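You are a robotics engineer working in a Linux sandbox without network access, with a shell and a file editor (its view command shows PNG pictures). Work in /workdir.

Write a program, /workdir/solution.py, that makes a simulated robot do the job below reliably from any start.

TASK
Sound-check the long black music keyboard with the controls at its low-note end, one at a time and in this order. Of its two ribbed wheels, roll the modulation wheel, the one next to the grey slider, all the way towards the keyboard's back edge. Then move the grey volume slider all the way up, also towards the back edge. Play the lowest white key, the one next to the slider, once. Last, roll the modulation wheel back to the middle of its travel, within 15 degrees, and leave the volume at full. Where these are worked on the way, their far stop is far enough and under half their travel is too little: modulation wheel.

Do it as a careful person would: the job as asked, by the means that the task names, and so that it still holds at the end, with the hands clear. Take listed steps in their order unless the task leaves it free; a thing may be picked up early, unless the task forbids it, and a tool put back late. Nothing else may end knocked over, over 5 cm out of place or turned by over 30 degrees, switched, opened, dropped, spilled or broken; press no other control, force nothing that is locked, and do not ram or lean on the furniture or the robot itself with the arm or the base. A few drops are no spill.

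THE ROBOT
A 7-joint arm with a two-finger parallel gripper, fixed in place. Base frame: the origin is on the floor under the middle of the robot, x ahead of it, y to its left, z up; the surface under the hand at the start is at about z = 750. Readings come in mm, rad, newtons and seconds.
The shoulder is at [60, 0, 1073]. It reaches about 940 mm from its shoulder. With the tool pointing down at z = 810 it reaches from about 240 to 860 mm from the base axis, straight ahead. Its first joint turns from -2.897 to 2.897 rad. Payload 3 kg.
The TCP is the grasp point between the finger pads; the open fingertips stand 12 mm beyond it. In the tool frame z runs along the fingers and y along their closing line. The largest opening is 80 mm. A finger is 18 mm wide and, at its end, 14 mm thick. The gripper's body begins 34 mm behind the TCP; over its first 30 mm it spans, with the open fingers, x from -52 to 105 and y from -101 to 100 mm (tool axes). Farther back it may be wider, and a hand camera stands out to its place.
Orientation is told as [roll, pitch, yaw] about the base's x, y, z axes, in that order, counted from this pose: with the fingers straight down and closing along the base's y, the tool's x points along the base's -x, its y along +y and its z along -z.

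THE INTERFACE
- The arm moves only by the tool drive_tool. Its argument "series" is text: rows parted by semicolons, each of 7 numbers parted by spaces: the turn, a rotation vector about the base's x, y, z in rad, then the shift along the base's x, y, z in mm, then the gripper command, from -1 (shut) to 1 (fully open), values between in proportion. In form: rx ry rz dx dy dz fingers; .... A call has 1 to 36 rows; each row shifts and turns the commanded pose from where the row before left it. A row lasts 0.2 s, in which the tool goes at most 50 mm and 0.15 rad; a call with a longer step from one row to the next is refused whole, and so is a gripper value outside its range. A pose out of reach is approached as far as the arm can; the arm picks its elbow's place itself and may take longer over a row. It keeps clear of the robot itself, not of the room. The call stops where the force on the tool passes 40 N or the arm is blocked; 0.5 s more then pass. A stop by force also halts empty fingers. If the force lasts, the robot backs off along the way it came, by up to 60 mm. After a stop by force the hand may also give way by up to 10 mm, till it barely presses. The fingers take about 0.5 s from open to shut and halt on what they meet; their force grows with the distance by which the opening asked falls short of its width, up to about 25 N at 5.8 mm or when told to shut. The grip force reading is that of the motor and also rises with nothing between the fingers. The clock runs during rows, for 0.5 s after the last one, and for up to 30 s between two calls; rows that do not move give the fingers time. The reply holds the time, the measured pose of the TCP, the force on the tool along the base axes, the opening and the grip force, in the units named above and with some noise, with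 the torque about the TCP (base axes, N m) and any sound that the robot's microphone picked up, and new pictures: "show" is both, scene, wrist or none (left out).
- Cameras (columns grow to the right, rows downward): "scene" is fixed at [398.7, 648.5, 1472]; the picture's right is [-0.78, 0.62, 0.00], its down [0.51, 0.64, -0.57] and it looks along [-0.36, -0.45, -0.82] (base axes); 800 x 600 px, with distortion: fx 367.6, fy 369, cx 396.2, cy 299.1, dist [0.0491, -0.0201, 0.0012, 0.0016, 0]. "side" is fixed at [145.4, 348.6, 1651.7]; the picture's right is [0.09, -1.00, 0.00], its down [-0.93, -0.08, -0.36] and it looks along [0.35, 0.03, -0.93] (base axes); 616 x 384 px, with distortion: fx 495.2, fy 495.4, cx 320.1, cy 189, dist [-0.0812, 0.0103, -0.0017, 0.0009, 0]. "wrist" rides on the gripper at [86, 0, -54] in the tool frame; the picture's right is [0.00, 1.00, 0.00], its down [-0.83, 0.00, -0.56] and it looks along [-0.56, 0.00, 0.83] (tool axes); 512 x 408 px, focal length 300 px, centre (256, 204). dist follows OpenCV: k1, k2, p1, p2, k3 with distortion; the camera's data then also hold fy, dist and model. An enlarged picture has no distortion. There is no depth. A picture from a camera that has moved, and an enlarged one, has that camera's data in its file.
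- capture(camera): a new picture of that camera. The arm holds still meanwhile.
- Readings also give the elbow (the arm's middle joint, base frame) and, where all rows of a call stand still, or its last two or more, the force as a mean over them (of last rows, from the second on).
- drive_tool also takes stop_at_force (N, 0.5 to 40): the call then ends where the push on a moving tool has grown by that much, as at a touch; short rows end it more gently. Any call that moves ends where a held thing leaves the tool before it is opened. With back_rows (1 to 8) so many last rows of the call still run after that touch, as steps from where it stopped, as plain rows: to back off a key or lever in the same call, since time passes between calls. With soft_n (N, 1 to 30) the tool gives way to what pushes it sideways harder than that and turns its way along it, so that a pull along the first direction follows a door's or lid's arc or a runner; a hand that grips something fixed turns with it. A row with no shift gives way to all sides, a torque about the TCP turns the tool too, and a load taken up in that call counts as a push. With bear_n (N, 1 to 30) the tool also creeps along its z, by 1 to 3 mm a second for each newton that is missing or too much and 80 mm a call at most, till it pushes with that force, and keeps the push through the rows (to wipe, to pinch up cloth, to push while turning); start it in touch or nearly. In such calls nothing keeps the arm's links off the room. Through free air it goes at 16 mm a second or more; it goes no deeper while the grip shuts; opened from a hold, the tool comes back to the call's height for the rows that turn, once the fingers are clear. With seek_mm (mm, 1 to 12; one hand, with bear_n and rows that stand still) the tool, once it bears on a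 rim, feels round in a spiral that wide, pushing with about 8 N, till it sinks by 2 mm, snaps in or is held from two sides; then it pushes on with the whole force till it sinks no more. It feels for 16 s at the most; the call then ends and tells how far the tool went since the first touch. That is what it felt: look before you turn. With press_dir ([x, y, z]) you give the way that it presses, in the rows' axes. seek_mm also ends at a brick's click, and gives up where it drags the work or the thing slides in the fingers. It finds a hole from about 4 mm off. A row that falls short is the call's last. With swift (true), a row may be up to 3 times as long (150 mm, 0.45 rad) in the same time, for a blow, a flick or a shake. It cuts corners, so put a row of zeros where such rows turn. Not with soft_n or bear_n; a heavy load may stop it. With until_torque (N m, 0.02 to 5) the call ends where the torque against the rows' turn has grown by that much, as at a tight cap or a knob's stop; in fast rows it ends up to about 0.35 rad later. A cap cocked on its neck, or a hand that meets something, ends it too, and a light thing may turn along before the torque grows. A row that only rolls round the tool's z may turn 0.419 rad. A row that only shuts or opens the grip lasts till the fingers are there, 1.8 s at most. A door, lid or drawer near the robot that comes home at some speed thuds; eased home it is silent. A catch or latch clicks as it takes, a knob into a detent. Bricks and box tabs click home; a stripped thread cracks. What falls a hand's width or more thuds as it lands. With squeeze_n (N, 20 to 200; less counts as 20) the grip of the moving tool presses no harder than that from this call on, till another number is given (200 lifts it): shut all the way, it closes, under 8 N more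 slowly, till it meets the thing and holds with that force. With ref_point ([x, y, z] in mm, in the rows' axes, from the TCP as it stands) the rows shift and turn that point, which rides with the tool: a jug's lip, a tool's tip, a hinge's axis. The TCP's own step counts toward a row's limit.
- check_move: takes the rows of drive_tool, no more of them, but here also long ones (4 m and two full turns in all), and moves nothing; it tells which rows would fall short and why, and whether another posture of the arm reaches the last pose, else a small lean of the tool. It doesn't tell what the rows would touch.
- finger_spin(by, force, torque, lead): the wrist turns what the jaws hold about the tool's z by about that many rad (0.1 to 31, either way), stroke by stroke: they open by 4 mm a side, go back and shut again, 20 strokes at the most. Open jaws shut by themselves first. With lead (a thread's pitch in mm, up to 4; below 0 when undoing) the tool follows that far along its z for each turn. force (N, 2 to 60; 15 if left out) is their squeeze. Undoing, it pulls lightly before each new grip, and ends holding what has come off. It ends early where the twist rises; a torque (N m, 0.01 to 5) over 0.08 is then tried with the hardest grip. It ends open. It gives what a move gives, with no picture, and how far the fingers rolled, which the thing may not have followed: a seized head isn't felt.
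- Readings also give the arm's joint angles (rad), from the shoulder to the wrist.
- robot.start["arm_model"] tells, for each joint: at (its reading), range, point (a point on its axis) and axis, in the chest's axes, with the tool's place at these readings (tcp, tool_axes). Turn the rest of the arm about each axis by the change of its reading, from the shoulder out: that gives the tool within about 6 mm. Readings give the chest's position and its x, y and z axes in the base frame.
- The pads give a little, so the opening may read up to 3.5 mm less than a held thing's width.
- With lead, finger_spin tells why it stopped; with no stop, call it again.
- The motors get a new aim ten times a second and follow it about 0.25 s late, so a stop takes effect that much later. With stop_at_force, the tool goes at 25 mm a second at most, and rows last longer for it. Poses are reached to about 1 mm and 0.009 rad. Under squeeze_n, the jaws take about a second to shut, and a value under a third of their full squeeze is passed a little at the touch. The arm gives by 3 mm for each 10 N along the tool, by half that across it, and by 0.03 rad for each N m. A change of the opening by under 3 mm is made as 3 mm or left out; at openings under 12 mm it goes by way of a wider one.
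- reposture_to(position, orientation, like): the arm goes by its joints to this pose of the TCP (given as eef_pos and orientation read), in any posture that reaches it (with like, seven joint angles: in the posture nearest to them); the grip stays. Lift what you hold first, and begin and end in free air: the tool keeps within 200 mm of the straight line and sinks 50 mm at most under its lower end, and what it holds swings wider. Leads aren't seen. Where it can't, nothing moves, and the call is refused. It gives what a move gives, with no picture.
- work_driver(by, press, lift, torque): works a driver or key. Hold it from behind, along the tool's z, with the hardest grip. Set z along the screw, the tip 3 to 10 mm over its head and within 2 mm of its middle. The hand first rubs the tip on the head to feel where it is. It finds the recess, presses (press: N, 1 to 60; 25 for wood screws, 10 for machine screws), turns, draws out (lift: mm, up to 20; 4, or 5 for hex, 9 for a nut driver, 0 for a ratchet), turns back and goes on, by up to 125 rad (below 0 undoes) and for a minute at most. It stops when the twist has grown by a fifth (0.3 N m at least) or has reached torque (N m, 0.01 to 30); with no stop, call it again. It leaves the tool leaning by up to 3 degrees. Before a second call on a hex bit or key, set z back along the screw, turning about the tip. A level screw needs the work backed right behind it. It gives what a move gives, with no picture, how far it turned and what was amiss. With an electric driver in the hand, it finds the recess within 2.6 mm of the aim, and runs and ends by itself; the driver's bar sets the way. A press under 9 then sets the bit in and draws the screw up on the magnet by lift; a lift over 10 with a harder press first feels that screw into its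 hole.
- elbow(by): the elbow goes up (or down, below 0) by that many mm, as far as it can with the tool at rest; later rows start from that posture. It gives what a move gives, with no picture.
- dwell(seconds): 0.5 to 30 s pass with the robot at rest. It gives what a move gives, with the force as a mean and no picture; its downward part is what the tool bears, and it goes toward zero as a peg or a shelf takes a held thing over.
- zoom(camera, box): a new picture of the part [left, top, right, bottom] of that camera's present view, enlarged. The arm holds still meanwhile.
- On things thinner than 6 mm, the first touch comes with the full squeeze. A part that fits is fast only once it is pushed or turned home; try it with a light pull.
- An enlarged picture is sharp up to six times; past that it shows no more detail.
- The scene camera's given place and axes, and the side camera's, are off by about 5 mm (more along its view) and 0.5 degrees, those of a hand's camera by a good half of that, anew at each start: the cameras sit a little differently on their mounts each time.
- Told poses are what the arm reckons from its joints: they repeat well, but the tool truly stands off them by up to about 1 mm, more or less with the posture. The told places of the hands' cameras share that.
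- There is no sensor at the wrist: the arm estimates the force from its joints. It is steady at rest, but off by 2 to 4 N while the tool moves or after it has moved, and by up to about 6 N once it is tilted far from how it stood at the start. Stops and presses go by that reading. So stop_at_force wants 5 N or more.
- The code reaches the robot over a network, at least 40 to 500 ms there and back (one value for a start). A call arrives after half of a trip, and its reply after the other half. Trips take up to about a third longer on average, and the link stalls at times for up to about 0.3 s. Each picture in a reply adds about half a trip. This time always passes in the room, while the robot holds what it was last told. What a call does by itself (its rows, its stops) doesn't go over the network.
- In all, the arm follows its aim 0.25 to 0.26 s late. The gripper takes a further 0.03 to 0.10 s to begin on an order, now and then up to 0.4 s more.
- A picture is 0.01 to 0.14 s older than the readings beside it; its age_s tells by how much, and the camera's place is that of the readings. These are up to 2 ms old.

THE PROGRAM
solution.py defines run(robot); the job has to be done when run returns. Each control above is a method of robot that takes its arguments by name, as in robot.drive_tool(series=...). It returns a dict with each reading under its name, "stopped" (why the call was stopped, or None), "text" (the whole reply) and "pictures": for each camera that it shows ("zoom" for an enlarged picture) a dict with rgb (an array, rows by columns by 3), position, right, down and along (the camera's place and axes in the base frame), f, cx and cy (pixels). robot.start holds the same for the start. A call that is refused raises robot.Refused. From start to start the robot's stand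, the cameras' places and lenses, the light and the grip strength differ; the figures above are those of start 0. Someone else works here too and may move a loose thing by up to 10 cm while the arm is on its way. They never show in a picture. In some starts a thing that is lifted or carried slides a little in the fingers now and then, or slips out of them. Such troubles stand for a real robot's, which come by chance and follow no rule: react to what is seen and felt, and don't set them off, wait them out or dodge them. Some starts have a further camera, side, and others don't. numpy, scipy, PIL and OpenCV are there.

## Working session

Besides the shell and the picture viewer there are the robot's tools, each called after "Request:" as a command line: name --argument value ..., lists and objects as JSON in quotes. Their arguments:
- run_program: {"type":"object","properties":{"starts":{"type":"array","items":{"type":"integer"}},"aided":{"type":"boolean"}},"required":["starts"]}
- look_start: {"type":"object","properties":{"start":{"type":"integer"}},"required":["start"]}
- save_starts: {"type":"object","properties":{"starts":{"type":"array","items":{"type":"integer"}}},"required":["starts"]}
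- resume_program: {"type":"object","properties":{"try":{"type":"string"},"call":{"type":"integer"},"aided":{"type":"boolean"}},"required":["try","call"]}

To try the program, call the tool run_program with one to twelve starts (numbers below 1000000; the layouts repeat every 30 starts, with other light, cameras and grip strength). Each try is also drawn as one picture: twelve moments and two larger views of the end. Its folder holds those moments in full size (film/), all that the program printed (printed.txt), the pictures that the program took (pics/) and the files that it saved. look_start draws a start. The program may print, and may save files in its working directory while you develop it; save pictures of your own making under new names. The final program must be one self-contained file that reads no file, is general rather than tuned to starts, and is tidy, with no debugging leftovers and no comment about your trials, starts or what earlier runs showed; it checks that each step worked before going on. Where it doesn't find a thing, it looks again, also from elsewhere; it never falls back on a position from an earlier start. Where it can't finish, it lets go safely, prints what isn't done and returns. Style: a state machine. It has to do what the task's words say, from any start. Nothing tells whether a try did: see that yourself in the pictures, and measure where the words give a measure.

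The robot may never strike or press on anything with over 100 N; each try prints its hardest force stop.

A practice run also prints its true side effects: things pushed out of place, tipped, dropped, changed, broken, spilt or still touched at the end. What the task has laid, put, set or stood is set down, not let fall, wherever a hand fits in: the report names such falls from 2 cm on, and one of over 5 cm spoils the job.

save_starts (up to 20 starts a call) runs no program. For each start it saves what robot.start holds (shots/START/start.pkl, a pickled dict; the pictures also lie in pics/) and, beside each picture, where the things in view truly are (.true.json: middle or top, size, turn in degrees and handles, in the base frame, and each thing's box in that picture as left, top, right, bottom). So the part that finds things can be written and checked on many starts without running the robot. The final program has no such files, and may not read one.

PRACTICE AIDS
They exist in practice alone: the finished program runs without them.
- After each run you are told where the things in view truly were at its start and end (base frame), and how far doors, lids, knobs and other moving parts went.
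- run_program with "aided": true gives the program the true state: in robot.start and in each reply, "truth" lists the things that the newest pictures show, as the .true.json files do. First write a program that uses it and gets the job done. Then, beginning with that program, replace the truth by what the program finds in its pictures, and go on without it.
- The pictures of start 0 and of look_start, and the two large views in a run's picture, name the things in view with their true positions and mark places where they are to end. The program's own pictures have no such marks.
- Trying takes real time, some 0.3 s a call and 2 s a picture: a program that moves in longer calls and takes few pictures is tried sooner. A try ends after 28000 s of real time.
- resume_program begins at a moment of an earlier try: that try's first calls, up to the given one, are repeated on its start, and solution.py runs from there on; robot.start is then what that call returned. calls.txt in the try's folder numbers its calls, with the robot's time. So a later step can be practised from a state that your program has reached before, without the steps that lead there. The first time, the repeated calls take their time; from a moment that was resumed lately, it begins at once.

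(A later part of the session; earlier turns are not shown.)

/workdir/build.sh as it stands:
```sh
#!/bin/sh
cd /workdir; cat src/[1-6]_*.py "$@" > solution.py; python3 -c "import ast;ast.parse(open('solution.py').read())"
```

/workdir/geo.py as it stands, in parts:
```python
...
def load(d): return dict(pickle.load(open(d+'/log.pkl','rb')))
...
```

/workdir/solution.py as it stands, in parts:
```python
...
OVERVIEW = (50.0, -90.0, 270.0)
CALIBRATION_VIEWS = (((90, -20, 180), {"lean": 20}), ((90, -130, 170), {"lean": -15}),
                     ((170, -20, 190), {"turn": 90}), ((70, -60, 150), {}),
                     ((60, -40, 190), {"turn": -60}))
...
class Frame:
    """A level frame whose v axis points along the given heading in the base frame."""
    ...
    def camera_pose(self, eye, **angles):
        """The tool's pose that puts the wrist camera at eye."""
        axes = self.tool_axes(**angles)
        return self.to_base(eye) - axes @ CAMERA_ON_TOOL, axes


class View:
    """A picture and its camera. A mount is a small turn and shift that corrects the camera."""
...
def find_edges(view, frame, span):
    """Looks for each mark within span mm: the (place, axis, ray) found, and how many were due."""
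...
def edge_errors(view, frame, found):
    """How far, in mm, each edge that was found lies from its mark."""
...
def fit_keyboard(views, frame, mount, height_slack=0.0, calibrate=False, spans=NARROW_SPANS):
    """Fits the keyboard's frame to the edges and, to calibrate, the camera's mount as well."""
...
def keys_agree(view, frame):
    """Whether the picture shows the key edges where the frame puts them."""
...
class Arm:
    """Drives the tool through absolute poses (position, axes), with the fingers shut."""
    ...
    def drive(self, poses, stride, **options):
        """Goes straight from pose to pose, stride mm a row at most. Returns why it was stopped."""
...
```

Request:
run_program --starts '[20,21,22,23,24,25]'

```text
start 20: the program ran to its end; ended at 135 s after 61 calls; force stops 0; side effects: none; picture: runs/009_start20/film.png
truly, at the start (base frame, mm): modulation wheel middle [495.0, 432.0, 790.0], turned to -0.0 degrees (shut 0.0, open 80.0); volume slider middle [518.0, 409.0, 813.0], slid to 22.0 (shut 0.0, open 44.0); first octave c key middle [548.0, 393.0, 799.0], turned to -0.0 degrees (shut 0.0, open 3.0); first octave d key middle [568.0, 376.0, 799.0], turned to -0.0 degrees (shut 0.0, open 3.0); first octave e key middle [586.0, 357.0, 799.0], turned to -0.0 degrees (shut 0.0, open 3.0); first octave f key middle [599.0, 343.0, 799.0], turned to -0.0 degrees (shut 0.0, open 3.0); first octave g key middle [618.0, 326.0, 799.0], turned to -0.0 degrees (shut 0.0, open 3.0); first octave c sharp key middle [579.0, 409.0, 804.0], turned to -0.0 degrees (shut 0.0, open 3.0); first octave d sharp key middle [600.0, 389.0, 804.0], turned to -0.0 degrees (shut 0.0, open 3.0); first octave a key middle [637.0, 308.0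, 799.0], turned to -0.0 degrees (shut 0.0, open 3.0); first octave f sharp key middle [630.0, 360.0, 804.0], turned to -0.0 degrees (shut 0.0, open 3.0); pitch wheel middle [474.0, 453.0, 790.0], turned to -0.0 degrees (shut -40.0, open 40.0); first octave b key middle [654.0, 290.0, 799.0], turned to -0.0 degrees (shut 0.0, open 3.0); midi keyboard power switch middle [560.0, 453.0, 808.0], turned to 10.0 degrees (shut -10.0, open 10.0); first octave g sharp key middle [650.0, 341.0, 804.0], turned to -0.0 degrees (shut 0.0, open 3.0); octave up button middle [537.0, 475.0, 807.0], slid to -0.0 (shut 0.0, open 2.0)
truly, at the end (base frame, mm): modulation wheel middle [495.0, 432.0, 790.0], turned to 41.3 degrees (shut 0.0, open 80.0); volume slider middle [533.0, 425.0, 813.0], slid to 44.0 (shut 0.0, open 44.0); first octave c key middle [548.0, 393.0, 799.0], turned to -0.0 degrees (shut 0.0, open 3.0); first octave c sharp key middle [579.0, 409.0, 804.0], turned to -0.0 degrees (shut 0.0, open 3.0); midi keyboard power switch middle [560.0, 453.0, 808.0], turned to 10.0 degrees (shut -10.0, open 10.0); first octave d key middle [568.0, 376.0, 799.0], turned to -0.0 degrees (shut 0.0, open 3.0); first octave d sharp key middle [600.0, 389.0, 804.0], turned to -0.0 degrees (shut 0.0, open 3.0); octave up button middle [537.0, 475.0, 807.0], slid to -0.0 (shut 0.0, open 2.0); first octave e key middle [586.0, 357.0, 799.0], turned to -0.0 degrees (shut 0.0, open 3.0); octave down button middle [515.0, 496.0, 807.0], slid to -0.0 (shut 0.0, open 2.0); first octave f key middle [599.0, 343.0, 799.0], turned to -0.0 degrees (shut 0.0, open 3.0); first octave f sharp key middle [630.0, 360.0, 804.0], turned to -0.0 degrees (shut 0.0, open 3.0); pitch wheel middle [474.0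, 453.0, 790.0], turned to -0.0 degrees (shut -40.0, open 40.0); first octave g key middle [618.0, 326.0, 799.0], turned to -0.0 degrees (shut 0.0, open 3.0); first octave g sharp key middle [650.0, 341.0, 804.0], turned to -0.0 degrees (shut 0.0, open 3.0); first octave a key middle [637.0, 308.0, 799.0], turned to -0.0 degrees (shut 0.0, open 3.0)
truly, parts that move: modulation wheel turns from 0 (shut) to 80 (open) degrees: -0 at the start, -0 to 80 on the way, 41.3 at the end; volume slider slides from 0 (shut) to 44 (open) mm: 22 at the start, 22 to 44 on the way, 44 at the end; first octave c key turns from 0 (shut) to 3 (open) degrees: -0 at the start, -0 to 3.4 on the way, -0 at the end; first octave d key turns from 0 (shut) to 3 (open) degrees: -0 at the start, -0 to -0 on the way, -0 at the end; first octave e key turns from 0 (shut) to 3 (open) degrees: -0 at the start, -0 to -0 on the way, -0 at the end; first octave f key turns from 0 (shut) to 3 (open) degrees: -0 at the start, -0 to -0 on the way, -0 at the end; first octave g key turns from 0 (shut) to 3 (open) degrees: -0 at the start, -0 to -0 on the way, -0 at the end; first octave c sharp key turns from 0 (shut) to 3 (open) degrees: -0 at the start, -0 to -0 on the way, -0 at the end
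Sound check done; the wheel is +2 degrees off its middle.
cal [496.7 432.  789.4] 45.83 mount [1.7 0.4 1.9] | read -37.5 -0.8 | hover [ 0.7 -0.1] | felt +0.8 | felt -0.6 | read 39.0 -1.2 | hover [ 0.3 -0.2] | felt +0.1 | read 39.5 20.8 | hover [0.3 0. ] | key clicks 1 | read 38.5 20.8 | hover [-0.1  0.3] | felt -0.1 | read 2.0 21.0

start 21: the program ran to its end; ended at 133 s after 57 calls; force stops 0; side effects: none; picture: runs/009_start21/film.png
truly, at the start (base frame, mm): modulation wheel middle [531.0, 396.0, 790.0], turned to -0.0 degrees (shut 0.0, open 80.0); volume slider middle [553.0, 374.0, 813.0], slid to 22.0 (shut 0.0, open 44.0); first octave c key middle [583.0, 358.0, 799.0], turned to -0.0 degrees (shut 0.0, open 3.0); first octave f key middle [634.0, 307.0, 799.0], turned to -0.0 degrees (shut 0.0, open 3.0); first octave e key middle [621.0, 322.0, 799.0], turned to -0.0 degrees (shut 0.0, open 3.0); first octave d key middle [603.0, 341.0, 799.0], turned to -0.0 degrees (shut 0.0, open 3.0); first octave g key middle [654.0, 291.0, 799.0], turned to -0.0 degrees (shut 0.0, open 3.0); first octave a key middle [672.0, 273.0, 799.0], turned to -0.0 degrees (shut 0.0, open 3.0); first octave b key middle [690.0, 254.0, 799.0], turned to -0.0 degrees (shut 0.0, open 3.0); second octave c key middle [705.0, 242.0, 799.0], turned to -0.0 degrees (shut 0.0, open 3.0); first octave d sharp key middle [635.0, 353.0, 804.0], turned to -0.0 degrees (shut 0.0, open 3.0); first octave f sharp key middle [665.0, 324.0, 804.0], turned to -0.0 degrees (shut 0.0, open 3.0); first octave c sharp key middle [614.0, 373.0, 804.0], turned to -0.0 degrees (shut 0.0, open 3.0); pitch wheel middle [509.0, 417.0, 790.0], turned to -0.0 degrees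 (shut -40.0, open 40.0); first octave g sharp key middle [685.0, 305.0, 804.0], turned to -0.0 degrees (shut 0.0, open 3.0); second octave d key middle [724.0, 224.0, 799.0], turned to -0.0 degrees (shut 0.0, open 3.0)
truly, at the end (base frame, mm): modulation wheel middle [531.0, 397.0, 790.0], turned to 42.5 degrees (shut 0.0, open 80.0); volume slider middle [568.0, 389.0, 813.0], slid to 44.0 (shut 0.0, open 44.0); first octave c key middle [583.0, 358.0, 799.0], turned to -0.0 degrees (shut 0.0, open 3.0); first octave c sharp key middle [614.0, 373.0, 804.0], turned to -0.0 degrees (shut 0.0, open 3.0); midi keyboard power switch middle [595.0, 418.0, 808.0], turned to 10.0 degrees (shut -10.0, open 10.0); first octave d key middle [603.0, 341.0, 799.0], turned to -0.0 degrees (shut 0.0, open 3.0); first octave d sharp key middle [635.0, 353.0, 804.0], turned to -0.0 degrees (shut 0.0, open 3.0); octave up button middle [572.0, 440.0, 807.0], slid to -0.0 (shut 0.0, open 2.0); first octave e key middle [621.0, 322.0, 799.0], turned to -0.0 degrees (shut 0.0, open 3.0); octave down button middle [551.0, 461.0, 807.0], slid to -0.0 (shut 0.0, open 2.0); first octave f key middle [634.0, 307.0, 799.0], turned to -0.0 degrees (shut 0.0, open 3.0); first octave f sharp key middle [665.0, 324.0, 804.0], turned to -0.0 degrees (shut 0.0, open 3.0); pitch wheel middle [509.0, 417.0, 790.0], turned to -0.0 degrees (shut -40.0, open 40.0); first octave g key middle [654.0, 291.0, 799.0], turned to -0.0 degrees (shut 0.0, open 3.0); first octave g sharp key middle [685.0, 305.0, 804.0], turned to -0.0 degrees (shut 0.0, open 3.0); first octave a key middle [672.0, 273.0, 799.0], turned to -0.0 degrees (shut 0.0, open 3.0)
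truly, parts that move: modulation wheel turns from 0 (shut) to 80 (open) degrees: -0 at the start, -0 to 80 on the way, 42.5 at the end; volume slider slides from 0 (shut) to 44 (open) mm: 22 at the start, 22 to 44 on the way, 44 at the end; first octave c key turns from 0 (shut) to 3 (open) degrees: -0 at the start, -0 to 3.4 on the way, -0 at the end; first octave f key turns from 0 (shut) to 3 (open) degrees: -0 at the start, -0 to -0 on the way, -0 at the end; first octave e key turns from 0 (shut) to 3 (open) degrees: -0 at the start, -0 to -0 on the way, -0 at the end; first octave d key turns from 0 (shut) to 3 (open) degrees: -0 at the start, -0 to -0 on the way, -0 at the end; first octave g key turns from 0 (shut) to 3 (open) degrees: -0 at the start, -0 to -0 on the way, -0 at the end; first octave a key turns from 0 (shut) to 3 (open) degrees: -0 at the start, -0 to -0 on the way, -0 at the end
Sound check done; the wheel is +4 degrees off its middle.
cal [531.9 397.1 789.9] 46.11 mount [-0.7  1.6 -2.5] | read -38.0 -1.0 | hover [ 0.3 -0.1] | felt +0.8 | felt -0.4 | read 38.5 -1.4 | hover [0.1 0.1] | felt -0.9 | read 38.0 20.8 | hover [0.2 0. ] | key clicks 1 | read 38.0 20.8 | hover [-0.2  0. ] | felt +0.2 | read 4.0 21.2

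start 22: the program ran to its end; ended at 167 s after 77 calls; force stops 0; side effects: none; picture: runs/009_start22/film.png
truly, at the start (base frame, mm): modulation wheel middle [495.0, 432.0, 790.0], turned to -0.0 degrees (shut 0.0, open 80.0); volume slider middle [518.0, 409.0, 813.0], slid to 22.0 (shut 0.0, open 44.0); first octave c key middle [548.0, 393.0, 799.0], turned to -0.0 degrees (shut 0.0, open 3.0); pitch wheel middle [474.0, 453.0, 790.0], turned to -0.0 degrees (shut -40.0, open 40.0); microphone receiver middle [388.0, 558.0, 754.0], turned 40.0 degrees; octave down button middle [515.0, 496.0, 807.0], slid to -0.0 (shut 0.0, open 2.0); usb stick middle [310.0, 616.0, 754.0], turned 25.0 degrees; octave up button middle [537.0, 475.0, 807.0], slid to -0.0 (shut 0.0, open 2.0); midi keyboard power switch middle [560.0, 453.0, 808.0], turned to 10.0 degrees (shut -10.0, open 10.0); usb stick middle [330.0, 656.0, 754.0], turned 33.0 degrees; first octave d key middle [568.0, 376.0, 799.0], turned to -0.0 degrees (shut 0.0, open 3.0); usb stick middle [421.0, 632.0, 754.0], turned 17.0 degrees; usb stick middle [376.0, 653.0, 754.0], turned 55.0 degrees; first octave c sharp key middle [579.0, 409.0, 804.0], turned to -0.0 degrees (shut 0.0, open 3.0); first octave e key middle [586.0, 357.0, 799.0], turned to -0.0 degrees (shut 0.0, open 3.0); first octave d sharp key middle [600.0, 389.0, 804.0], turned to -0.0 degrees (shut 0.0, open 3.0)
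truly, at the end (base frame, mm): modulation wheel middle [495.0, 432.0, 790.0], turned to 39.7 degrees (shut 0.0, open 80.0); volume slider middle [533.0, 425.0, 813.0], slid to 44.0 (shut 0.0, open 44.0); first octave c key middle [548.0, 393.0, 799.0], turned to -0.0 degrees (shut 0.0, open 3.0); first octave c sharp key middle [579.0, 409.0, 804.0], turned to -0.0 degrees (shut 0.0, open 3.0); midi keyboard power switch middle [560.0, 453.0, 808.0], turned to 10.0 degrees (shut -10.0, open 10.0); first octave d key middle [568.0, 376.0, 799.0], turned to -0.0 degrees (shut 0.0, open 3.0); octave up button middle [537.0, 475.0, 807.0], slid to -0.0 (shut 0.0, open 2.0); first octave d sharp key middle [600.0, 389.0, 804.0], turned to -0.0 degrees (shut 0.0, open 3.0); first octave e key middle [586.0, 357.0, 799.0], turned to -0.0 degrees (shut 0.0, open 3.0); octave down button middle [515.0, 496.0, 807.0], slid to -0.0 (shut 0.0, open 2.0); first octave f key middle [599.0, 343.0, 799.0], turned to -0.0 degrees (shut 0.0, open 3.0); first octave f sharp key middle [630.0, 360.0, 804.0], turned to -0.0 degrees (shut 0.0, open 3.0); pitch wheel middle [474.0, 453.0, 790.0], turned to -0.0 degrees (shut -40.0, open 40.0); first octave g key middle [618.0, 326.0, 799.0], turned to -0.0 degrees (shut 0.0, open 3.0); first octave g sharp key middle [650.0, 341.0, 804.0], turned to -0.0 degrees (shut 0.0, open 3.0); first octave a key middle [637.0, 308.0, 799.0], turned to -0.0 degrees (shut 0.0, open 3.0)
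truly, parts that move: modulation wheel turns from 0 (shut) to 80 (open) degrees: -0 at the start, -0 to 80 on the way, 39.7 at the end; volume slider slides from 0 (shut) to 44 (open) mm: 22 at the start, 22 to 44 on the way, 44 at the end; first octave c key turns from 0 (shut) to 3 (open) degrees: -0 at the start, -0 to 3.4 on the way, -0 at the end; pitch wheel turns from -40 (shut) to 40 (open) degrees: -0 at the start, -0 to -0 on the way, -0 at the end; octave down button slides from 0 (shut) to 2 (open) mm: -0 at the start, -0 to -0 on the way, -0 at the end; octave up button slides from 0 (shut) to 2 (open) mm: -0 at the start, -0 to -0 on the way, -0 at the end; midi keyboard power switch turns from -10 (shut) to 10 (open) degrees: 10 at the start, 10 to 10 on the way, 10 at the end; first octave d key turns from 0 (shut) to 3 (open) degrees: -0 at the start, -0 to -0 on the way, -0 at the end
CALIBRATE: the views of the keyboard disagree
RAISE_VOLUME: the arm does not reach its place
Sound check done; the wheel is +2 degrees off its middle.
cal [495.2 433.1 789.9] 46.44 mount [-0.5 -1.2  3.4] | read -36.5 -0.6 | hover [-0.7  0.7] | felt +1.4 | felt +0.8 | read 40.5 -0.8 | read 40.0 -0.8 | hover [-0.7 -0.6] | felt +0.3 | read 40.5 21.6 | hover [-0.5 -0.8] | key clicks 1 | read 41.0 21.6 | hover [-0.1 -0.1] | felt +0.2 | read 1.5 21.6

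start 23: the program ran to its end; ended at 153 s after 57 calls; force stops 0; side effects: none; picture: runs/009_start23/film.png
truly, at the start (base frame, mm): modulation wheel middle [495.0, 432.0, 790.0], turned to -0.0 degrees (shut 0.0, open 80.0); volume slider middle [518.0, 409.0, 813.0], slid to 22.0 (shut 0.0, open 44.0); first octave c key middle [548.0, 393.0, 799.0], turned to -0.0 degrees (shut 0.0, open 3.0); first octave f key middle [599.0, 343.0, 799.0], turned to -0.0 degrees (shut 0.0, open 3.0); first octave e key middle [586.0, 357.0, 799.0], turned to -0.0 degrees (shut 0.0, open 3.0); first octave g key middle [618.0, 326.0, 799.0], turned to -0.0 degrees (shut 0.0, open 3.0); first octave d key middle [568.0, 376.0, 799.0], turned to -0.0 degrees (shut 0.0, open 3.0); first octave a key middle [637.0, 308.0, 799.0], turned to -0.0 degrees (shut 0.0, open 3.0); first octave b key middle [654.0, 290.0, 799.0], turned to -0.0 degrees (shut 0.0, open 3.0); first octave d sharp key middle [600.0, 389.0, 804.0], turned to -0.0 degrees (shut 0.0, open 3.0); first octave f sharp key middle [630.0, 360.0, 804.0], turned to -0.0 degrees (shut 0.0, open 3.0); first octave c sharp key middle [579.0, 409.0, 804.0], turned to -0.0 degrees (shut 0.0, open 3.0); first octave g sharp key middle [650.0, 341.0, 804.0], turned to -0.0 degrees (shut 0.0, open 3.0); second octave c key middle [669.0, 277.0, 799.0], turned to -0.0 degrees (shut 0.0, open 3.0); first octave a sharp key middle [670.0, 322.0, 804.0], turned to -0.0 degrees (shut 0.0, open 3.0); second octave d key middle [689.0, 260.0, 799.0], turned to -0.0 degrees (shut 0.0, open 3.0)
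truly, at the end (base frame, mm): modulation wheel middle [495.0, 432.0, 790.0], turned to 38.2 degrees (shut 0.0, open 80.0); volume slider middle [533.0, 425.0, 813.0], slid to 44.0 (shut 0.0, open 44.0); first octave c key middle [548.0, 393.0, 799.0], turned to -0.0 degrees (shut 0.0, open 3.0); first octave c sharp key middle [579.0, 409.0, 804.0], turned to -0.0 degrees (shut 0.0, open 3.0); midi keyboard power switch middle [560.0, 453.0, 808.0], turned to 10.0 degrees (shut -10.0, open 10.0); first octave d key middle [568.0, 376.0, 799.0], turned to -0.0 degrees (shut 0.0, open 3.0); octave up button middle [537.0, 475.0, 807.0], slid to -0.0 (shut 0.0, open 2.0); first octave d sharp key middle [600.0, 389.0, 804.0], turned to -0.0 degrees (shut 0.0, open 3.0); first octave e key middle [586.0, 357.0, 799.0], turned to -0.0 degrees (shut 0.0, open 3.0); octave down button middle [515.0, 496.0, 807.0], slid to -0.0 (shut 0.0, open 2.0); first octave f key middle [599.0, 343.0, 799.0], turned to -0.0 degrees (shut 0.0, open 3.0); first octave f sharp key middle [630.0, 360.0, 804.0], turned to -0.0 degrees (shut 0.0, open 3.0); pitch wheel middle [474.0, 453.0, 790.0], turned to -0.0 degrees (shut -40.0, open 40.0); first octave g key middle [618.0, 326.0, 799.0], turned to -0.0 degrees (shut 0.0, open 3.0); first octave g sharp key middle [650.0, 341.0, 804.0], turned to -0.0 degrees (shut 0.0, open 3.0); first octave a key middle [637.0, 308.0, 799.0], turned to -0.0 degrees (shut 0.0, open 3.0)
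truly, parts that move: modulation wheel turns from 0 (shut) to 80 (open) degrees: -0 at the start, -0 to 80 on the way, 38.2 at the end; volume slider slides from 0 (shut) to 44 (open) mm: 22 at the start, 22 to 44 on the way, 44 at the end; first octave c key turns from 0 (shut) to 3 (open) degrees: -0 at the start, -0 to 3.4 on the way, -0 at the end; first octave f key turns from 0 (shut) to 3 (open) degrees: -0 at the start, -0 to -0 on the way, -0 at the end; first octave e key turns from 0 (shut) to 3 (open) degrees: -0 at the start, -0 to -0 on the way, -0 at the end; first octave g key turns from 0 (shut) to 3 (open) degrees: -0 at the start, -0 to -0 on the way, -0 at the end; first octave d key turns from 0 (shut) to 3 (open) degrees: -0 at the start, -0 to -0 on the way, -0 at the end; first octave a key turns from 0 (shut) to 3 (open) degrees: -0 at the start, -0 to -0 on the way, -0 at the end
Sound check done; the wheel is -2 degrees off its middle.
cal [494.5 433.1 789.9] 45.91 mount [1.  0.  2.7] | read -39.0 -1.4 | hover [ 0.8 -0.3] | felt +0.4 | felt +1.2 | read 37.5 -2.0 | hover [-0.3 -0.7] | felt +0.5 | read 38.0 20.2 | hover [-0.4 -0.2] | key clicks 1 | read 38.0 20.4 | hover [-0.2 -0.6] | felt +0.3 | read -2.0 20.6

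start 24: the program ran to its end; ended at 139 s after 58 calls; force stops 0; side effects: none; picture: runs/009_start24/film.png
truly, at the start (base frame, mm): modulation wheel middle [495.0, 432.0, 790.0], turned to -0.0 degrees (shut 0.0, open 80.0); volume slider middle [518.0, 409.0, 813.0], slid to 22.0 (shut 0.0, open 44.0); first octave c key middle [548.0, 393.0, 799.0], turned to -0.0 degrees (shut 0.0, open 3.0); usb stick middle [310.0, 616.0, 754.0], turned 25.0 degrees; usb dock middle [262.0, 728.0, 764.0], turned -45.0 degrees; usb stick middle [330.0, 656.0, 754.0], turned 33.0 degrees; microphone receiver middle [388.0, 558.0, 754.0], turned 40.0 degrees; card reader middle [166.0, 803.0, 763.0], turned -45.0 degrees; usb stick middle [376.0, 653.0, 754.0], turned 55.0 degrees; reader cord middle [247.0, 789.0, 754.0]
truly, at the end (base frame, mm): modulation wheel middle [495.0, 432.0, 790.0], turned to 40.9 degrees (shut 0.0, open 80.0); volume slider middle [533.0, 425.0, 813.0], slid to 44.0 (shut 0.0, open 44.0); first octave c key middle [548.0, 393.0, 799.0], turned to -0.0 degrees (shut 0.0, open 3.0); first octave c sharp key middle [579.0, 408.0, 804.0], turned to -0.0 degrees (shut 0.0, open 3.0); midi keyboard power switch middle [560.0, 453.0, 808.0], turned to 10.0 degrees (shut -10.0, open 10.0); first octave d key middle [568.0, 376.0, 799.0], turned to -0.0 degrees (shut 0.0, open 3.0); first octave d sharp key middle [600.0, 388.0, 804.0], turned to -0.0 degrees (shut 0.0, open 3.0); octave up button middle [537.0, 475.0, 807.0], slid to -0.0 (shut 0.0, open 2.0); first octave e key middle [586.0, 357.0, 799.0], turned to -0.0 degrees (shut 0.0, open 3.0); octave down button middle [515.0, 496.0, 807.0], slid to -0.0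 (shut 0.0, open 2.0); first octave f key middle [599.0, 342.0, 799.0], turned to -0.0 degrees (shut 0.0, open 3.0); first octave f sharp key middle [630.0, 359.0, 804.0], turned to -0.0 degrees (shut 0.0, open 3.0); pitch wheel middle [474.0, 453.0, 790.0], turned to -0.0 degrees (shut -40.0, open 40.0); first octave g key middle [618.0, 326.0, 799.0], turned to -0.0 degrees (shut 0.0, open 3.0); first octave g sharp key middle [650.0, 340.0, 804.0], turned to -0.0 degrees (shut 0.0, open 3.0); first octave a key middle [637.0, 308.0, 799.0], turned to -0.0 degrees (shut 0.0, open 3.0)
truly, parts that move: modulation wheel turns from 0 (shut) to 80 (open) degrees: -0 at the start, -0 to 80 on the way, 40.9 at the end; volume slider slides from 0 (shut) to 44 (open) mm: 22 at the start, 22 to 44 on the way, 44 at the end; first octave c key turns from 0 (shut) to 3 (open) degrees: -0 at the start, -0 to 3.4 on the way, -0 at the end; midi keyboard power switch turns from -10 (shut) to 10 (open) degrees: 10 at the start, 10 to 10 on the way, 10 at the end; first octave c sharp key turns from 0 (shut) to 3 (open) degrees: -0 at the start, -0 to -0 on the way, -0 at the end; first octave d key turns from 0 (shut) to 3 (open) degrees: -0 at the start, -0 to -0 on the way, -0 at the end; octave up button slides from 0 (shut) to 2 (open) mm: -0 at the start, -0 to -0 on the way, -0 at the end; first octave d sharp key turns from 0 (shut) to 3 (open) degrees: -0 at the start, -0 to -0 on the way, -0 at the end
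Sound check done; the wheel is +0 degrees off its middle.
cal [496.8 431.9 791.7] 45.83 mount [-1.3 -0.9  2.4] | read -39.5 -1.6 | hover [ 0.7 -0.3] | felt -0.9 | felt -0.8 | read 36.5 -2.4 | hover [ 0.8 -0.2] | felt -0.6 | read 38.5 20.6 | hover [-0.1  0.1] | key clicks 1 | read 38.5 20.4 | hover [ 0.2 -0.4] | felt -0.2 | read 0.0 20.2

start 25: the program ran to its end; ended at 153 s after 60 calls; force stops 0; side effects: none; picture: runs/009_start25/film.png
truly, at the start (base frame, mm): modulation wheel middle [495.0, 432.0, 790.0], turned to -0.0 degrees (shut 0.0, open 80.0); volume slider middle [518.0, 409.0, 813.0], slid to 22.0 (shut 0.0, open 44.0); first octave c key middle [548.0, 393.0, 799.0], turned to -0.0 degrees (shut 0.0, open 3.0); first octave d key middle [568.0, 376.0, 799.0], turned to -0.0 degrees (shut 0.0, open 3.0); pitch wheel middle [474.0, 453.0, 790.0], turned to -0.0 degrees (shut -40.0, open 40.0); first octave e key middle [586.0, 357.0, 799.0], turned to -0.0 degrees (shut 0.0, open 3.0); first octave f key middle [599.0, 343.0, 799.0], turned to -0.0 degrees (shut 0.0, open 3.0); first octave c sharp key middle [579.0, 409.0, 804.0], turned to -0.0 degrees (shut 0.0, open 3.0); first octave g key middle [618.0, 326.0, 799.0], turned to -0.0 degrees (shut 0.0, open 3.0); first octave d sharp key middle [600.0, 389.0, 804.0], turned to -0.0 degrees (shut 0.0, open 3.0); midi keyboard power switch middle [560.0, 453.0, 808.0], turned to 10.0 degrees (shut -10.0, open 10.0); octave up button middle [537.0, 475.0, 807.0], slid to -0.0 (shut 0.0, open 2.0); octave down button middle [515.0, 496.0, 807.0], slid to -0.0 (shut 0.0, open 2.0); first octave a key middle [637.0, 308.0, 799.0], turned to -0.0 degrees (shut 0.0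, open 3.0); first octave f sharp key middle [630.0, 360.0, 804.0], turned to -0.0 degrees (shut 0.0, open 3.0); first octave g sharp key middle [650.0, 341.0, 804.0], turned to -0.0 degrees (shut 0.0, open 3.0)
truly, at the end (base frame, mm): modulation wheel middle [495.0, 432.0, 790.0], turned to 37.3 degrees (shut 0.0, open 80.0); volume slider middle [533.0, 425.0, 813.0], slid to 44.0 (shut 0.0, open 44.0); first octave c key middle [548.0, 393.0, 799.0], turned to -0.0 degrees (shut 0.0, open 3.0); first octave c sharp key middle [579.0, 409.0, 804.0], turned to -0.0 degrees (shut 0.0, open 3.0); midi keyboard power switch middle [560.0, 453.0, 808.0], turned to 10.0 degrees (shut -10.0, open 10.0); first octave d key middle [568.0, 376.0, 799.0], turned to -0.0 degrees (shut 0.0, open 3.0); first octave d sharp key middle [600.0, 389.0, 804.0], turned to -0.0 degrees (shut 0.0, open 3.0); octave up button middle [537.0, 475.0, 807.0], slid to -0.0 (shut 0.0, open 2.0); first octave e key middle [586.0, 357.0, 799.0], turned to -0.0 degrees (shut 0.0, open 3.0); octave down button middle [515.0, 496.0, 807.0], slid to -0.0 (shut 0.0, open 2.0); first octave f key middle [599.0, 343.0, 799.0], turned to -0.0 degrees (shut 0.0, open 3.0); first octave f sharp key middle [630.0, 360.0, 804.0], turned to -0.0 degrees (shut 0.0, open 3.0); pitch wheel middle [474.0, 453.0, 790.0], turned to -0.0 degrees (shut -40.0, open 40.0); first octave g key middle [618.0, 326.0, 799.0], turned to -0.0 degrees (shut 0.0, open 3.0); first octave g sharp key middle [650.0, 341.0, 804.0], turned to -0.0 degrees (shut 0.0, open 3.0); first octave a key middle [637.0, 308.0, 799.0], turned to -0.0 degrees (shut 0.0, open 3.0)
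truly, parts that move: modulation wheel turns from 0 (shut) to 80 (open) degrees: -0 at the start, -0 to 80 on the way, 37.3 at the end; volume slider slides from 0 (shut) to 44 (open) mm: 22 at the start, 22 to 44 on the way, 44 at the end; first octave c key turns from 0 (shut) to 3 (open) degrees: -0 at the start, -0 to 3.4 on the way, -0 at the end; first octave d key turns from 0 (shut) to 3 (open) degrees: -0 at the start, -0 to -0 on the way, -0 at the end; pitch wheel turns from -40 (shut) to 40 (open) degrees: -0 at the start, -0 to -0 on the way, -0 at the end; first octave e key turns from 0 (shut) to 3 (open) degrees: -0 at the start, -0 to -0 on the way, -0 at the end; first octave f key turns from 0 (shut) to 3 (open) degrees: -0 at the start, -0 to -0 on the way, -0 at the end; first octave c sharp key turns from 0 (shut) to 3 (open) degrees: -0 at the start, -0 to -0 on the way, -0 at the end
Sound check done; the wheel is +0 degrees off its middle.
cal [494.3 430.8 790.9] 46.31 mount [-2.6  0.2  3.1] | read -37.0 -0.6 | hover [-0.1  0.5] | felt -0.6 | felt +1.9 | read 41.0 -0.6 | hover [-0.  -0.2] | felt +1.3 | read 41.5 21.8 | hover [-0.2 -0.5] | key clicks 1 | read 40.0 21.4 | hover [ 0.  -0.3] | felt -0.3 | read 0.0 22.2
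```

View /workdir/runs/009_start22/film.png

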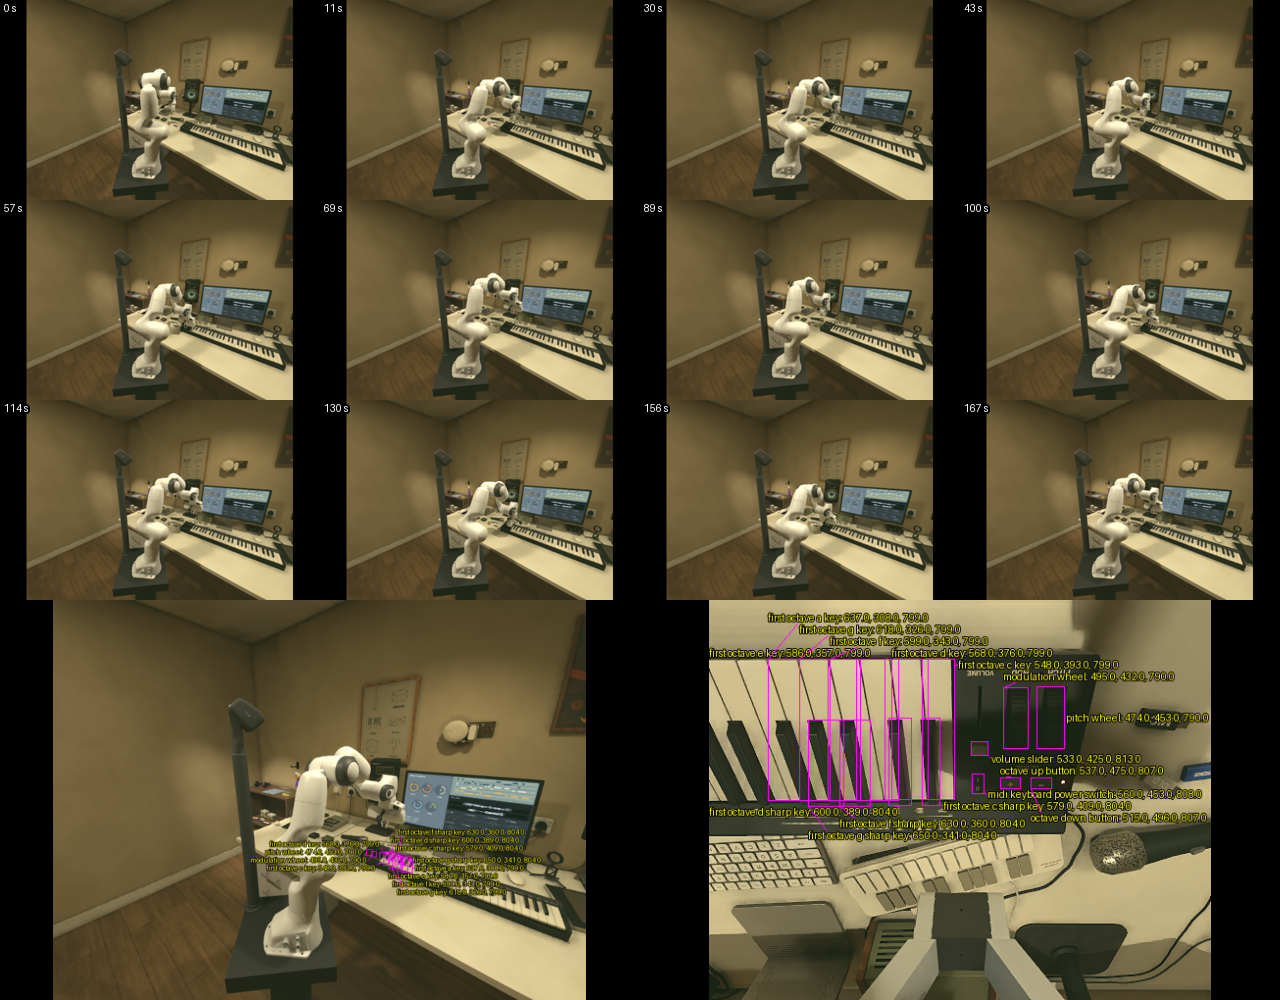

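```bash
cd /workdir && cat > dump.py <<'EOF'
import sys,pickle,numpy as np
np.set_printoptions(suppress=True,precision=1,linewidth=200)
L=pickle.load(open(sys.argv[1]+'/log.pkl','rb'))
for i,e in enumerate(L):
    if e[0]=='drive':
        r=e[2]
        print(i,'t',r['t'],'pos',np.array(r['eef_pos']),'err',np.array(r['eef_pos'])-e[3][0],'F',np.array(r['force']),(e[1] or '')[:50])
    elif e[0]=='look':
        print(i,'look', None if e[3] is None else (e[3][0],round(np.degrees(e[3][1]),2)))
EOF
python3 dump.py runs/009_start22 | head -90; ls runs/009_start22/pics | head -20
```

```text
0 t 3.8 pos [ 529.   394.7 1005.8] err [-0.   0.2 -0.2] F [ 0.5 -1.2  0.4] 
1 look (array([495.9, 432.1, 790. ]), np.float64(46.0))
2 t 5.8 pos [589.7 401.2 894.2] err [-0.1 -0.2 -0.6] F [ 0.  -0.1 -0.1] 
3 look (array([495.3, 432.6, 795. ]), np.float64(46.54))
4 t 7.7 pos [538.1 346.7 934.8] err [ 0.1 -0.1 -0.3] F [-0.5 -0.4  0.5] 
5 look (array([495.3, 432.6, 795. ]), np.float64(46.54))
6 t 11.3 pos [542.5 360.7 930.5] err [-0.1  0.4 -0.5] F [ 0.  -1.4 -0.1] 
7 look (array([495.3, 432.6, 795. ]), np.float64(46.54))
8 t 14.9 pos [563.7 403.6 890. ] err [-0.3  0.3 -1. ] F [-0.2 -0.6 -0.7] 
9 look (array([495.3, 432.6, 795. ]), np.float64(46.54))
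10 t 17.5 pos [593.8 343.1 929.7] err [-1.2  0.8 -1.3] F [ 0.4 -0.2 -1.3] 
11 look (array([495.3, 432.6, 795. ]), np.float64(46.54))
12 t 20.0 pos [593.7 342.7 969.9] err [-0.1 -0.4 -0.1] F [ 0.5 -0.7  0.1] 
13 t 22.6 pos [ 529.3  394.6 1011.6] err [ 0.4 -0.7  0.6] F [ 0.  -2.  -0.8] 
14 look (array([495.3, 432.6, 795. ]), np.float64(46.54))
15 t 24.4 pos [590.5 400.8 894.7] err [ 0.6 -0.2  0. ] F [-0.8 -0.3 -0.1] 
16 look (array([495.5, 432.4, 794.8]), np.float64(46.37))
17 t 26.4 pos [538.5 346.6 935.5] err [0.6 0.1 0.6] F [ 0.8 -1.  -0.8] 
18 look (array([495.5, 432.4, 794.8]), np.float64(46.37))
19 t 30.0 pos [542.5 359.9 930.7] err [-0.  -0.1 -0.1] F [-0.1 -0.4 -0.3] 
20 look (array([495.5, 432.4, 794.8]), np.float64(46.37))
21 t 33.6 pos [563.4 403.8 890.1] err [-0.7  0.9 -0.7] F [-0.4 -0.7  0. ] 
22 look (array([495.5, 432.4, 794.8]), np.float64(46.37))
23 t 36.2 pos [593.7 342.9 929.8] err [-1.2  1.1 -1. ] F [ 0.1 -0.2  0.6] 
24 look (array([495.5, 432.4, 794.8]), np.float64(46.37))
25 t 39.1 pos [ 527.3  396.2 1005.2] err [-1.3  0.5 -0.7] F [ 0.3 -0.8  0.5] 
26 look (array([495.2, 433.1, 789.9]), np.float64(46.44))
27 t 43.0 pos [469.7 456.8 935.3] err [-1.1  0.2 -0.6] F [-0.5 -0.6 -0.1] 
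28 look (array([495.4, 433.2, 789.9]), np.float64(46.54))
31 t 47.0 pos [ 528.7  395.5 1004.7] err [-0.3 -0.4 -1.2] F [ 0.  -0.7 -0.8] 
32 look (array([495.4, 433.2, 789.9]), np.float64(46.54))
33 t 48.9 pos [469.9 407.4 871.4] err [-0.3  0.7 -1.2] F [-0.8 -0.4  0.6] 
34 look (array([494.8, 432.5, 789.9]), np.float64(46.35))
35 t 50.0 pos [469.9 408.2 841.3] err [-0.2  0.5 -1.6] F [-0.7 -1.4 -0.9] 
36 t 50.9 pos [470.  408.  843.3] err [-0.1  0.3  0.4] F [-0.9 -0.6 -1.2] 
37 t 52.7 pos [470.2 408.  823.7] err [0.1 0.3 0.5] F [-0.6 -0.5 -0.2] 
38 t 56.6 pos [470.2 407.7 819.6] err [0. 0. 0.] F [-0.6 -0.6 -0.3] stopped in row 17: the force on the tool changed b
39 t 62.8 pos [501.2 440.2 831.4] err [-0.1 -0.2  0.5] F [-0.9 -0.2 -1. ] 
40 t 65.5 pos [503.9 442.3 829.8] err [0. 0. 0.] F [-0.7 -0.6 -0.8] stopped in row 11: the force on the tool changed b
41 t 67.1 pos [503.6 442.4 859.6] err [-0.3  0.1 -0.3] F [-1.1  0.1 -0.8] 
42 t 68.6 pos [ 527.7  395.9 1005.8] err [-0.4 -0.1 -0.1] F [-0.3 -0.9  0.1] 
43 look (array([494.7, 433.5, 789.9]), np.float64(46.26))
44 t 72.4 pos [470.1 457.6 935.8] err [-0.5  0.6 -0.1] F [-0.1 -0.4 -0.4] 
45 look (array([495.3, 433.6, 789.9]), np.float64(46.49))
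48 t 76.3 pos [ 529.6  397.4 1005. ] err [ 0.8  1.2 -0.9] F [ 0.1 -0.5 -0.5] 
49 look (array([495.3, 433.6, 789.9]), np.float64(46.49))
50 t 78.2 pos [504.4 397.7 872.4] err [ 0.2  1.  -0.9] F [ 0.4 -0.3 -0.5] 
51 look (array([495.1, 433.4, 789.9]), np.float64(46.47))
52 t 79.2 pos [503.2 398.1 843.6] err [-0.3  1.3  0. ] F [-0.2  0.3 -0.3] 
53 t 80.2 pos [504.3 397.  842.3] err [ 0.8  0.2 -1.3] F [ 1.1 -0.3 -0.2] 
54 t 81.1 pos [503.4 396.3 844.6] err [-0.1 -0.5  1. ] F [ 0.3 -0.6 -0.7] 
55 t 84.3 pos [503.  396.2 969.5] err [-0.4 -0.1 -0.5] F [-1.1 -1.7 -1. ] 
56 t 85.5 pos [ 527.4  396.1 1005.4] err [-0.5 -0.  -0.5] F [-1.1  0.2 -1.2] 
57 look (array([494.5, 433.5, 789.9]), np.float64(46.33))
58 t 89.3 pos [470.2 456.7 935.7] err [-0.8 -0.2 -0.2] F [ 0.3 -1.3  0. ] 
59 look (array([495.6, 433.5, 789.9]), np.float64(46.43))
62 t 93.2 pos [ 529.   395.9 1006. ] err [-0.1 -0.2  0.1] F [ 0.3 -1.   0.7] 
63 look (array([495.6, 433.5, 789.9]), np.float64(46.43))
64 t 95.0 pos [503.8 396.2 872.2] err [-0.1 -0.3 -1.1] F [-1.  -0.7 -1.1] 
65 look (array([494.8, 433.1, 789.9]), np.float64(46.44))
66 t 96.0 pos [502.8 396.6 843.1] err [-0.2  0.1 -0.5] F [ 0.1 -0.7  0.3] 
67 t 97.8 pos [502.7 396.2 826. ] err [-0.3 -0.3 -0.6] F [ 0.1 -1.4 -0.8] 
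68 t 100.5 pos [520.1 414.1 826.3] err [ 0.1 -0.2 -0.3] F [ 0.2 -0.3  0. ] 
69 t 103.5 pos [522.1 416.9 826.3] err [0. 0. 0.] F [-0.4 -0.6  0.5] stopped in row 12: the force on the tool changed b
70 t 105.0 pos [520.4 415.5 859.2] err [-0.3  0.  -0.7] F [-0.1  0.4 -0.2] 
71 t 106.6 pos [ 527.6  395.7 1006.3] err [ 0.3 -0.1  0.4] F [ 0.6 -1.5 -1. ] 
72 look (array([493.9, 433.2, 789.9]), np.float64(46.34))
73 t 110.5 pos [471.7 457.5 935.8] err [ 0.9  0.5 -0.1] F [-0.2 -0.7  0.7] 
74 look (array([495.4, 433.6, 789.9]), np.float64(46.51))
77 t 114.3 pos [ 530.4  397.8 1005.7] err [ 1.4  1.6 -0.2] F [-0.9 -0.8 -0.3] 
78 look (array([495.4, 433.6, 789.9]), np.float64(46.51))
79 t 118.2 pos [523.  368.4 872.4] err [ 0.7  2.  -0.9] F [-1.2 -1.2 -0.3] 
80 look (array([495.3, 433.7, 789.9]), np.float64(46.32))
81 t 119.2 pos [522.5 367.4 842.8] err [ 0.9  1.2 -0.8] F [ 0.1 -0.8 -0.7] 
82 t 120.2 pos [521.2 366.4 843.6] err [-0.4  0.2  0. ] F [ 0.1 -0.8 -0.1] 
83 t 121.7 pos [521.4 366.6 824.4] err [-0.2  0.4  0.1] F [0.1 0.  1. ] 
84 t 124.0 pos [521.4 367.  813.7] err [-0.2  0.8  0.8] F [ 0.3 -1.6  1.3] 
85 t 127.8 pos [521.4 366.8 810.1] err [0. 0. 0.] F [-0.3 -1.2  2. ] stopped in row 16: the force on the tool changed b
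86 t 129.8 pos [521.4 366.8 859.7] err [ 0.   0.  -0.2] F [-0.4 -0.6  0.1] 
87 t 133.4 pos [ 528.6  396.3 1005.9] err [0.8 0.2 0. ] F [ 0.3 -0.8 -0.6] 
88 look (array([494.3, 433.5, 789.9]), np.float64(46.52))
89 t 137.2 pos [470.8 456.9 935.9] err [-0.   0.4  0. ] F [-0.7 -0.2  0. ] 
90 look (array([495.5, 433.1, 789.9]), np.float64(46.5))
93 t 141.0 pos [ 530.4  396.3 1005.5] err [ 1.4  0.5 -0.4] F [ 0.3 -0.9 -0.5] 
94 look (array([495.5, 433.1, 789.9]), np.float64(46.5))
95 t 142.9 pos [520.3 459.9 873.1] err [ 0.8  0.8 -0.9] F [ 0.2 -1.   0.4] 
96 look (array([495. , 433.3, 789.9]), np.float64(46.5))
97 t 144.0 pos [520.5 459.  844.3] err [ 1.  0. -0.] F [-0.2 -0.5  1.1] 
98 t 144.9 pos [519.5 459.2 843.3] err [ 0.   0.2 -1. ] F [ 0.7 -0.4  1.3] 
99 t 145.9 pos [519.7 459.3 844.8] err [0.2 0.3 0.5] F [ 0.1 -1.   1.1] 
000_scene.json
000_scene.png
000_side.json
000_side.png
000_wrist.json
000_wrist.png
001_wrist.json
001_wrist.png
002_wrist.json
002_wrist.png
004_wrist.json
004_wrist.png
005_wrist.json
005_wrist.png
007_wrist.json
007_wrist.png
008_wrist.json
008_wrist.png
011_wrist.json
011_wrist.png
```

```bash
cd /workdir && cat > recal.py <<'EOF'
import sys,pickle,numpy as np,importlib.util
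np.set_printoptions(suppress=True,precision=2,linewidth=200)
import solution as S
def looks(run): return [e for e in pickle.load(open(run+'/log.pkl','rb')) if e[0]=='look']
def detail(view,frame):
    found,due=S.find_edges(view,frame,1.5); err=S.edge_errors(view,frame,found)
    close=[(p,a) for (p,a,_),e in zip(found,err) if abs(e)<0.8]
    return dict(due=due,found=len(found),close=len(close),first=sum(p[0]<S.KEYS_LEFT+1 for p,_ in close),cross=sum(a for _,a in close),ok=bool(S.keys_agree(view,frame)))
if __name__=='__main__':
    L=looks(sys.argv[1])
    for k in map(int,sys.argv[2:]):
        views=[S.View(e[1],None,True) for e in L[k:k+6]]
        f=S.Frame(*L[k+1][3])
        frame,mount=S.fit_keyboard(views,f,None,10.0,calibrate=True,spans=S.WIDE_SPANS)
        print(frame.origin,np.degrees(frame.heading),np.degrees(mount[:3]),mount[3:])
        for v in views: print('  ',detail(v,frame))
EOF
python3 recal.py runs/009_start22 0 6; for s in 20 21 23 24 25; do echo $s; python3 recal.py runs/009_start$s 0; done
```

```text
[495.68 433.19 790.96] 46.089928651305115 [0.31 0.01 0.6 ] [-0.51 -0.06  2.75]
   {'due': 48, 'found': 48, 'close': 48, 'first': np.int64(6), 'cross': 14, 'ok': True}
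   {'due': 41, 'found': 41, 'close': 40, 'first': np.int64(5), 'cross': 10, 'ok': True}
   {'due': 48, 'found': 48, 'close': 16, 'first': np.int64(0), 'cross': 14, 'ok': False}
   {'due': 28, 'found': 25, 'close': 25, 'first': np.int64(3), 'cross': 6, 'ok': True}
   {'due': 32, 'found': 32, 'close': 32, 'first': np.int64(6), 'cross': 8, 'ok': True}
   {'due': 45, 'found': 45, 'close': 45, 'first': np.int64(4), 'cross': 13, 'ok': True}
[495.17 433.1  789.87] 46.439889016612725 [0.17 0.21 0.27] [-0.53 -1.19  3.44]
   {'due': 48, 'found': 48, 'close': 48, 'first': np.int64(6), 'cross': 14, 'ok': True}
   {'due': 42, 'found': 42, 'close': 42, 'first': np.int64(6), 'cross': 10, 'ok': True}
   {'due': 48, 'found': 48, 'close': 37, 'first': np.int64(1), 'cross': 11, 'ok': True}
   {'due': 28, 'found': 25, 'close': 25, 'first': np.int64(3), 'cross': 6, 'ok': True}
   {'due': 32, 'found': 32, 'close': 32, 'first': np.int64(6), 'cross': 8, 'ok': True}
   {'due': 45, 'found': 45, 'close': 45, 'first': np.int64(4), 'cross': 13, 'ok': True}
20
[496.66 431.96 789.38] 45.82591836225661 [ 0.01 -0.46  0.4 ] [1.71 0.43 1.86]
   {'due': 47, 'found': 47, 'close': 47, 'first': np.int64(6), 'cross': 13, 'ok': True}
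   {'due': 40, 'found': 40, 'close': 40, 'first': np.int64(5), 'cross': 10, 'ok': True}
   {'due': 48, 'found': 48, 'close': 48, 'first': np.int64(6), 'cross': 14, 'ok': True}
   {'due': 28, 'found': 25, 'close': 24, 'first': np.int64(3), 'cross': 5, 'ok': True}
   {'due': 32, 'found': 32, 'close': 32, 'first': np.int64(6), 'cross': 8, 'ok': True}
   {'due': 45, 'found': 45, 'close': 45, 'first': np.int64(4), 'cross': 13, 'ok': True}
21
[531.95 397.12 789.9 ] 46.10555001085641 [ 0.33  0.14 -0.01] [-0.72  1.65 -2.52]
   {'due': 48, 'found': 48, 'close': 48, 'first': np.int64(6), 'cross': 14, 'ok': True}
   {'due': 41, 'found': 41, 'close': 41, 'first': np.int64(6), 'cross': 10, 'ok': True}
   {'due': 48, 'found': 48, 'close': 48, 'first': np.int64(6), 'cross': 14, 'ok': True}
   {'due': 28, 'found': 28, 'close': 28, 'first': np.int64(3), 'cross': 9, 'ok': True}
   {'due': 34, 'found': 34, 'close': 34, 'first': np.int64(6), 'cross': 10, 'ok': True}
   {'due': 45, 'found': 45, 'close': 45, 'first': np.int64(4), 'cross': 13, 'ok': True}
23
[494.54 433.12 789.86] 45.911720278032256 [-0.01 -0.18 -0.18] [0.97 0.   2.68]
   {'due': 48, 'found': 48, 'close': 48, 'first': np.int64(6), 'cross': 14, 'ok': True}
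   {'due': 39, 'found': 39, 'close': 39, 'first': np.int64(5), 'cross': 10, 'ok': True}
   {'due': 48, 'found': 48, 'close': 48, 'first': np.int64(6), 'cross': 14, 'ok': True}
   {'due': 28, 'found': 28, 'close': 26, 'first': np.int64(3), 'cross': 7, 'ok': True}
   {'due': 32, 'found': 32, 'close': 32, 'first': np.int64(6), 'cross': 8, 'ok': True}
   {'due': 44, 'found': 44, 'close': 44, 'first': np.int64(4), 'cross': 12, 'ok': True}
24
[496.77 431.93 791.73] 45.8310427815517 [-0.   -0.16  0.58] [-1.28 -0.88  2.42]
   {'due': 47, 'found': 47, 'close': 47, 'first': np.int64(6), 'cross': 13, 'ok': True}
   {'due': 39, 'found': 39, 'close': 39, 'first': np.int64(5), 'cross': 10, 'ok': True}
   {'due': 48, 'found': 48, 'close': 48, 'first': np.int64(6), 'cross': 14, 'ok': True}
   {'due': 28, 'found': 26, 'close': 25, 'first': np.int64(3), 'cross': 6, 'ok': True}
   {'due': 31, 'found': 31, 'close': 31, 'first': np.int64(6), 'cross': 8, 'ok': True}
   {'due': 45, 'found': 45, 'close': 45, 'first': np.int64(5), 'cross': 12, 'ok': True}
25
[494.29 430.84 790.92] 46.311692991200765 [-0.19  0.04 -0.06] [-2.59  0.23  3.09]
   {'due': 48, 'found': 48, 'close': 48, 'first': np.int64(6), 'cross': 14, 'ok': True}
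   {'due': 40, 'found': 40, 'close': 40, 'first': np.int64(5), 'cross': 10, 'ok': True}
   {'due': 48, 'found': 48, 'close': 48, 'first': np.int64(6), 'cross': 14, 'ok': True}
   {'due': 28, 'found': 28, 'close': 27, 'first': np.int64(3), 'cross': 8, 'ok': True}
   {'due': 32, 'found': 32, 'close': 32, 'first': np.int64(6), 'cross': 8, 'ok': True}
   {'due': 46, 'found': 46, 'close': 46, 'first': np.int64(5), 'cross': 13, 'ok': True}
```

```bash
cd /workdir && cp solution.py v/solution_keep.py && cat > src/dev_settle.py <<'EOF'

def run(robot):
    np.set_printoptions(suppress=True,precision=1)
    arm=Arm(robot); f=Frame((495,432,790),np.radians(46.2))
    for eye,ang in ((OVERVIEW,{}),)+CALIBRATION_VIEWS[:3]:
        pose=f.camera_pose(eye,**ang)
        arm.drive([pose],40.0)
        out=[]
        for k in range(5):
            p,a=arm.pose
            out.append(f"{arm.reading['t']}:{p-pose[0]}{np.degrees(Rotation.from_matrix(a@pose[1].T).as_rotvec()).round(2).tolist()}")
            arm.reading=robot.drive_tool(series="0 0 0 0 0 0 -1")
        print(' '.join(out))
EOF
./build.sh src/dev_settle.py
```

```text
(no output)
```

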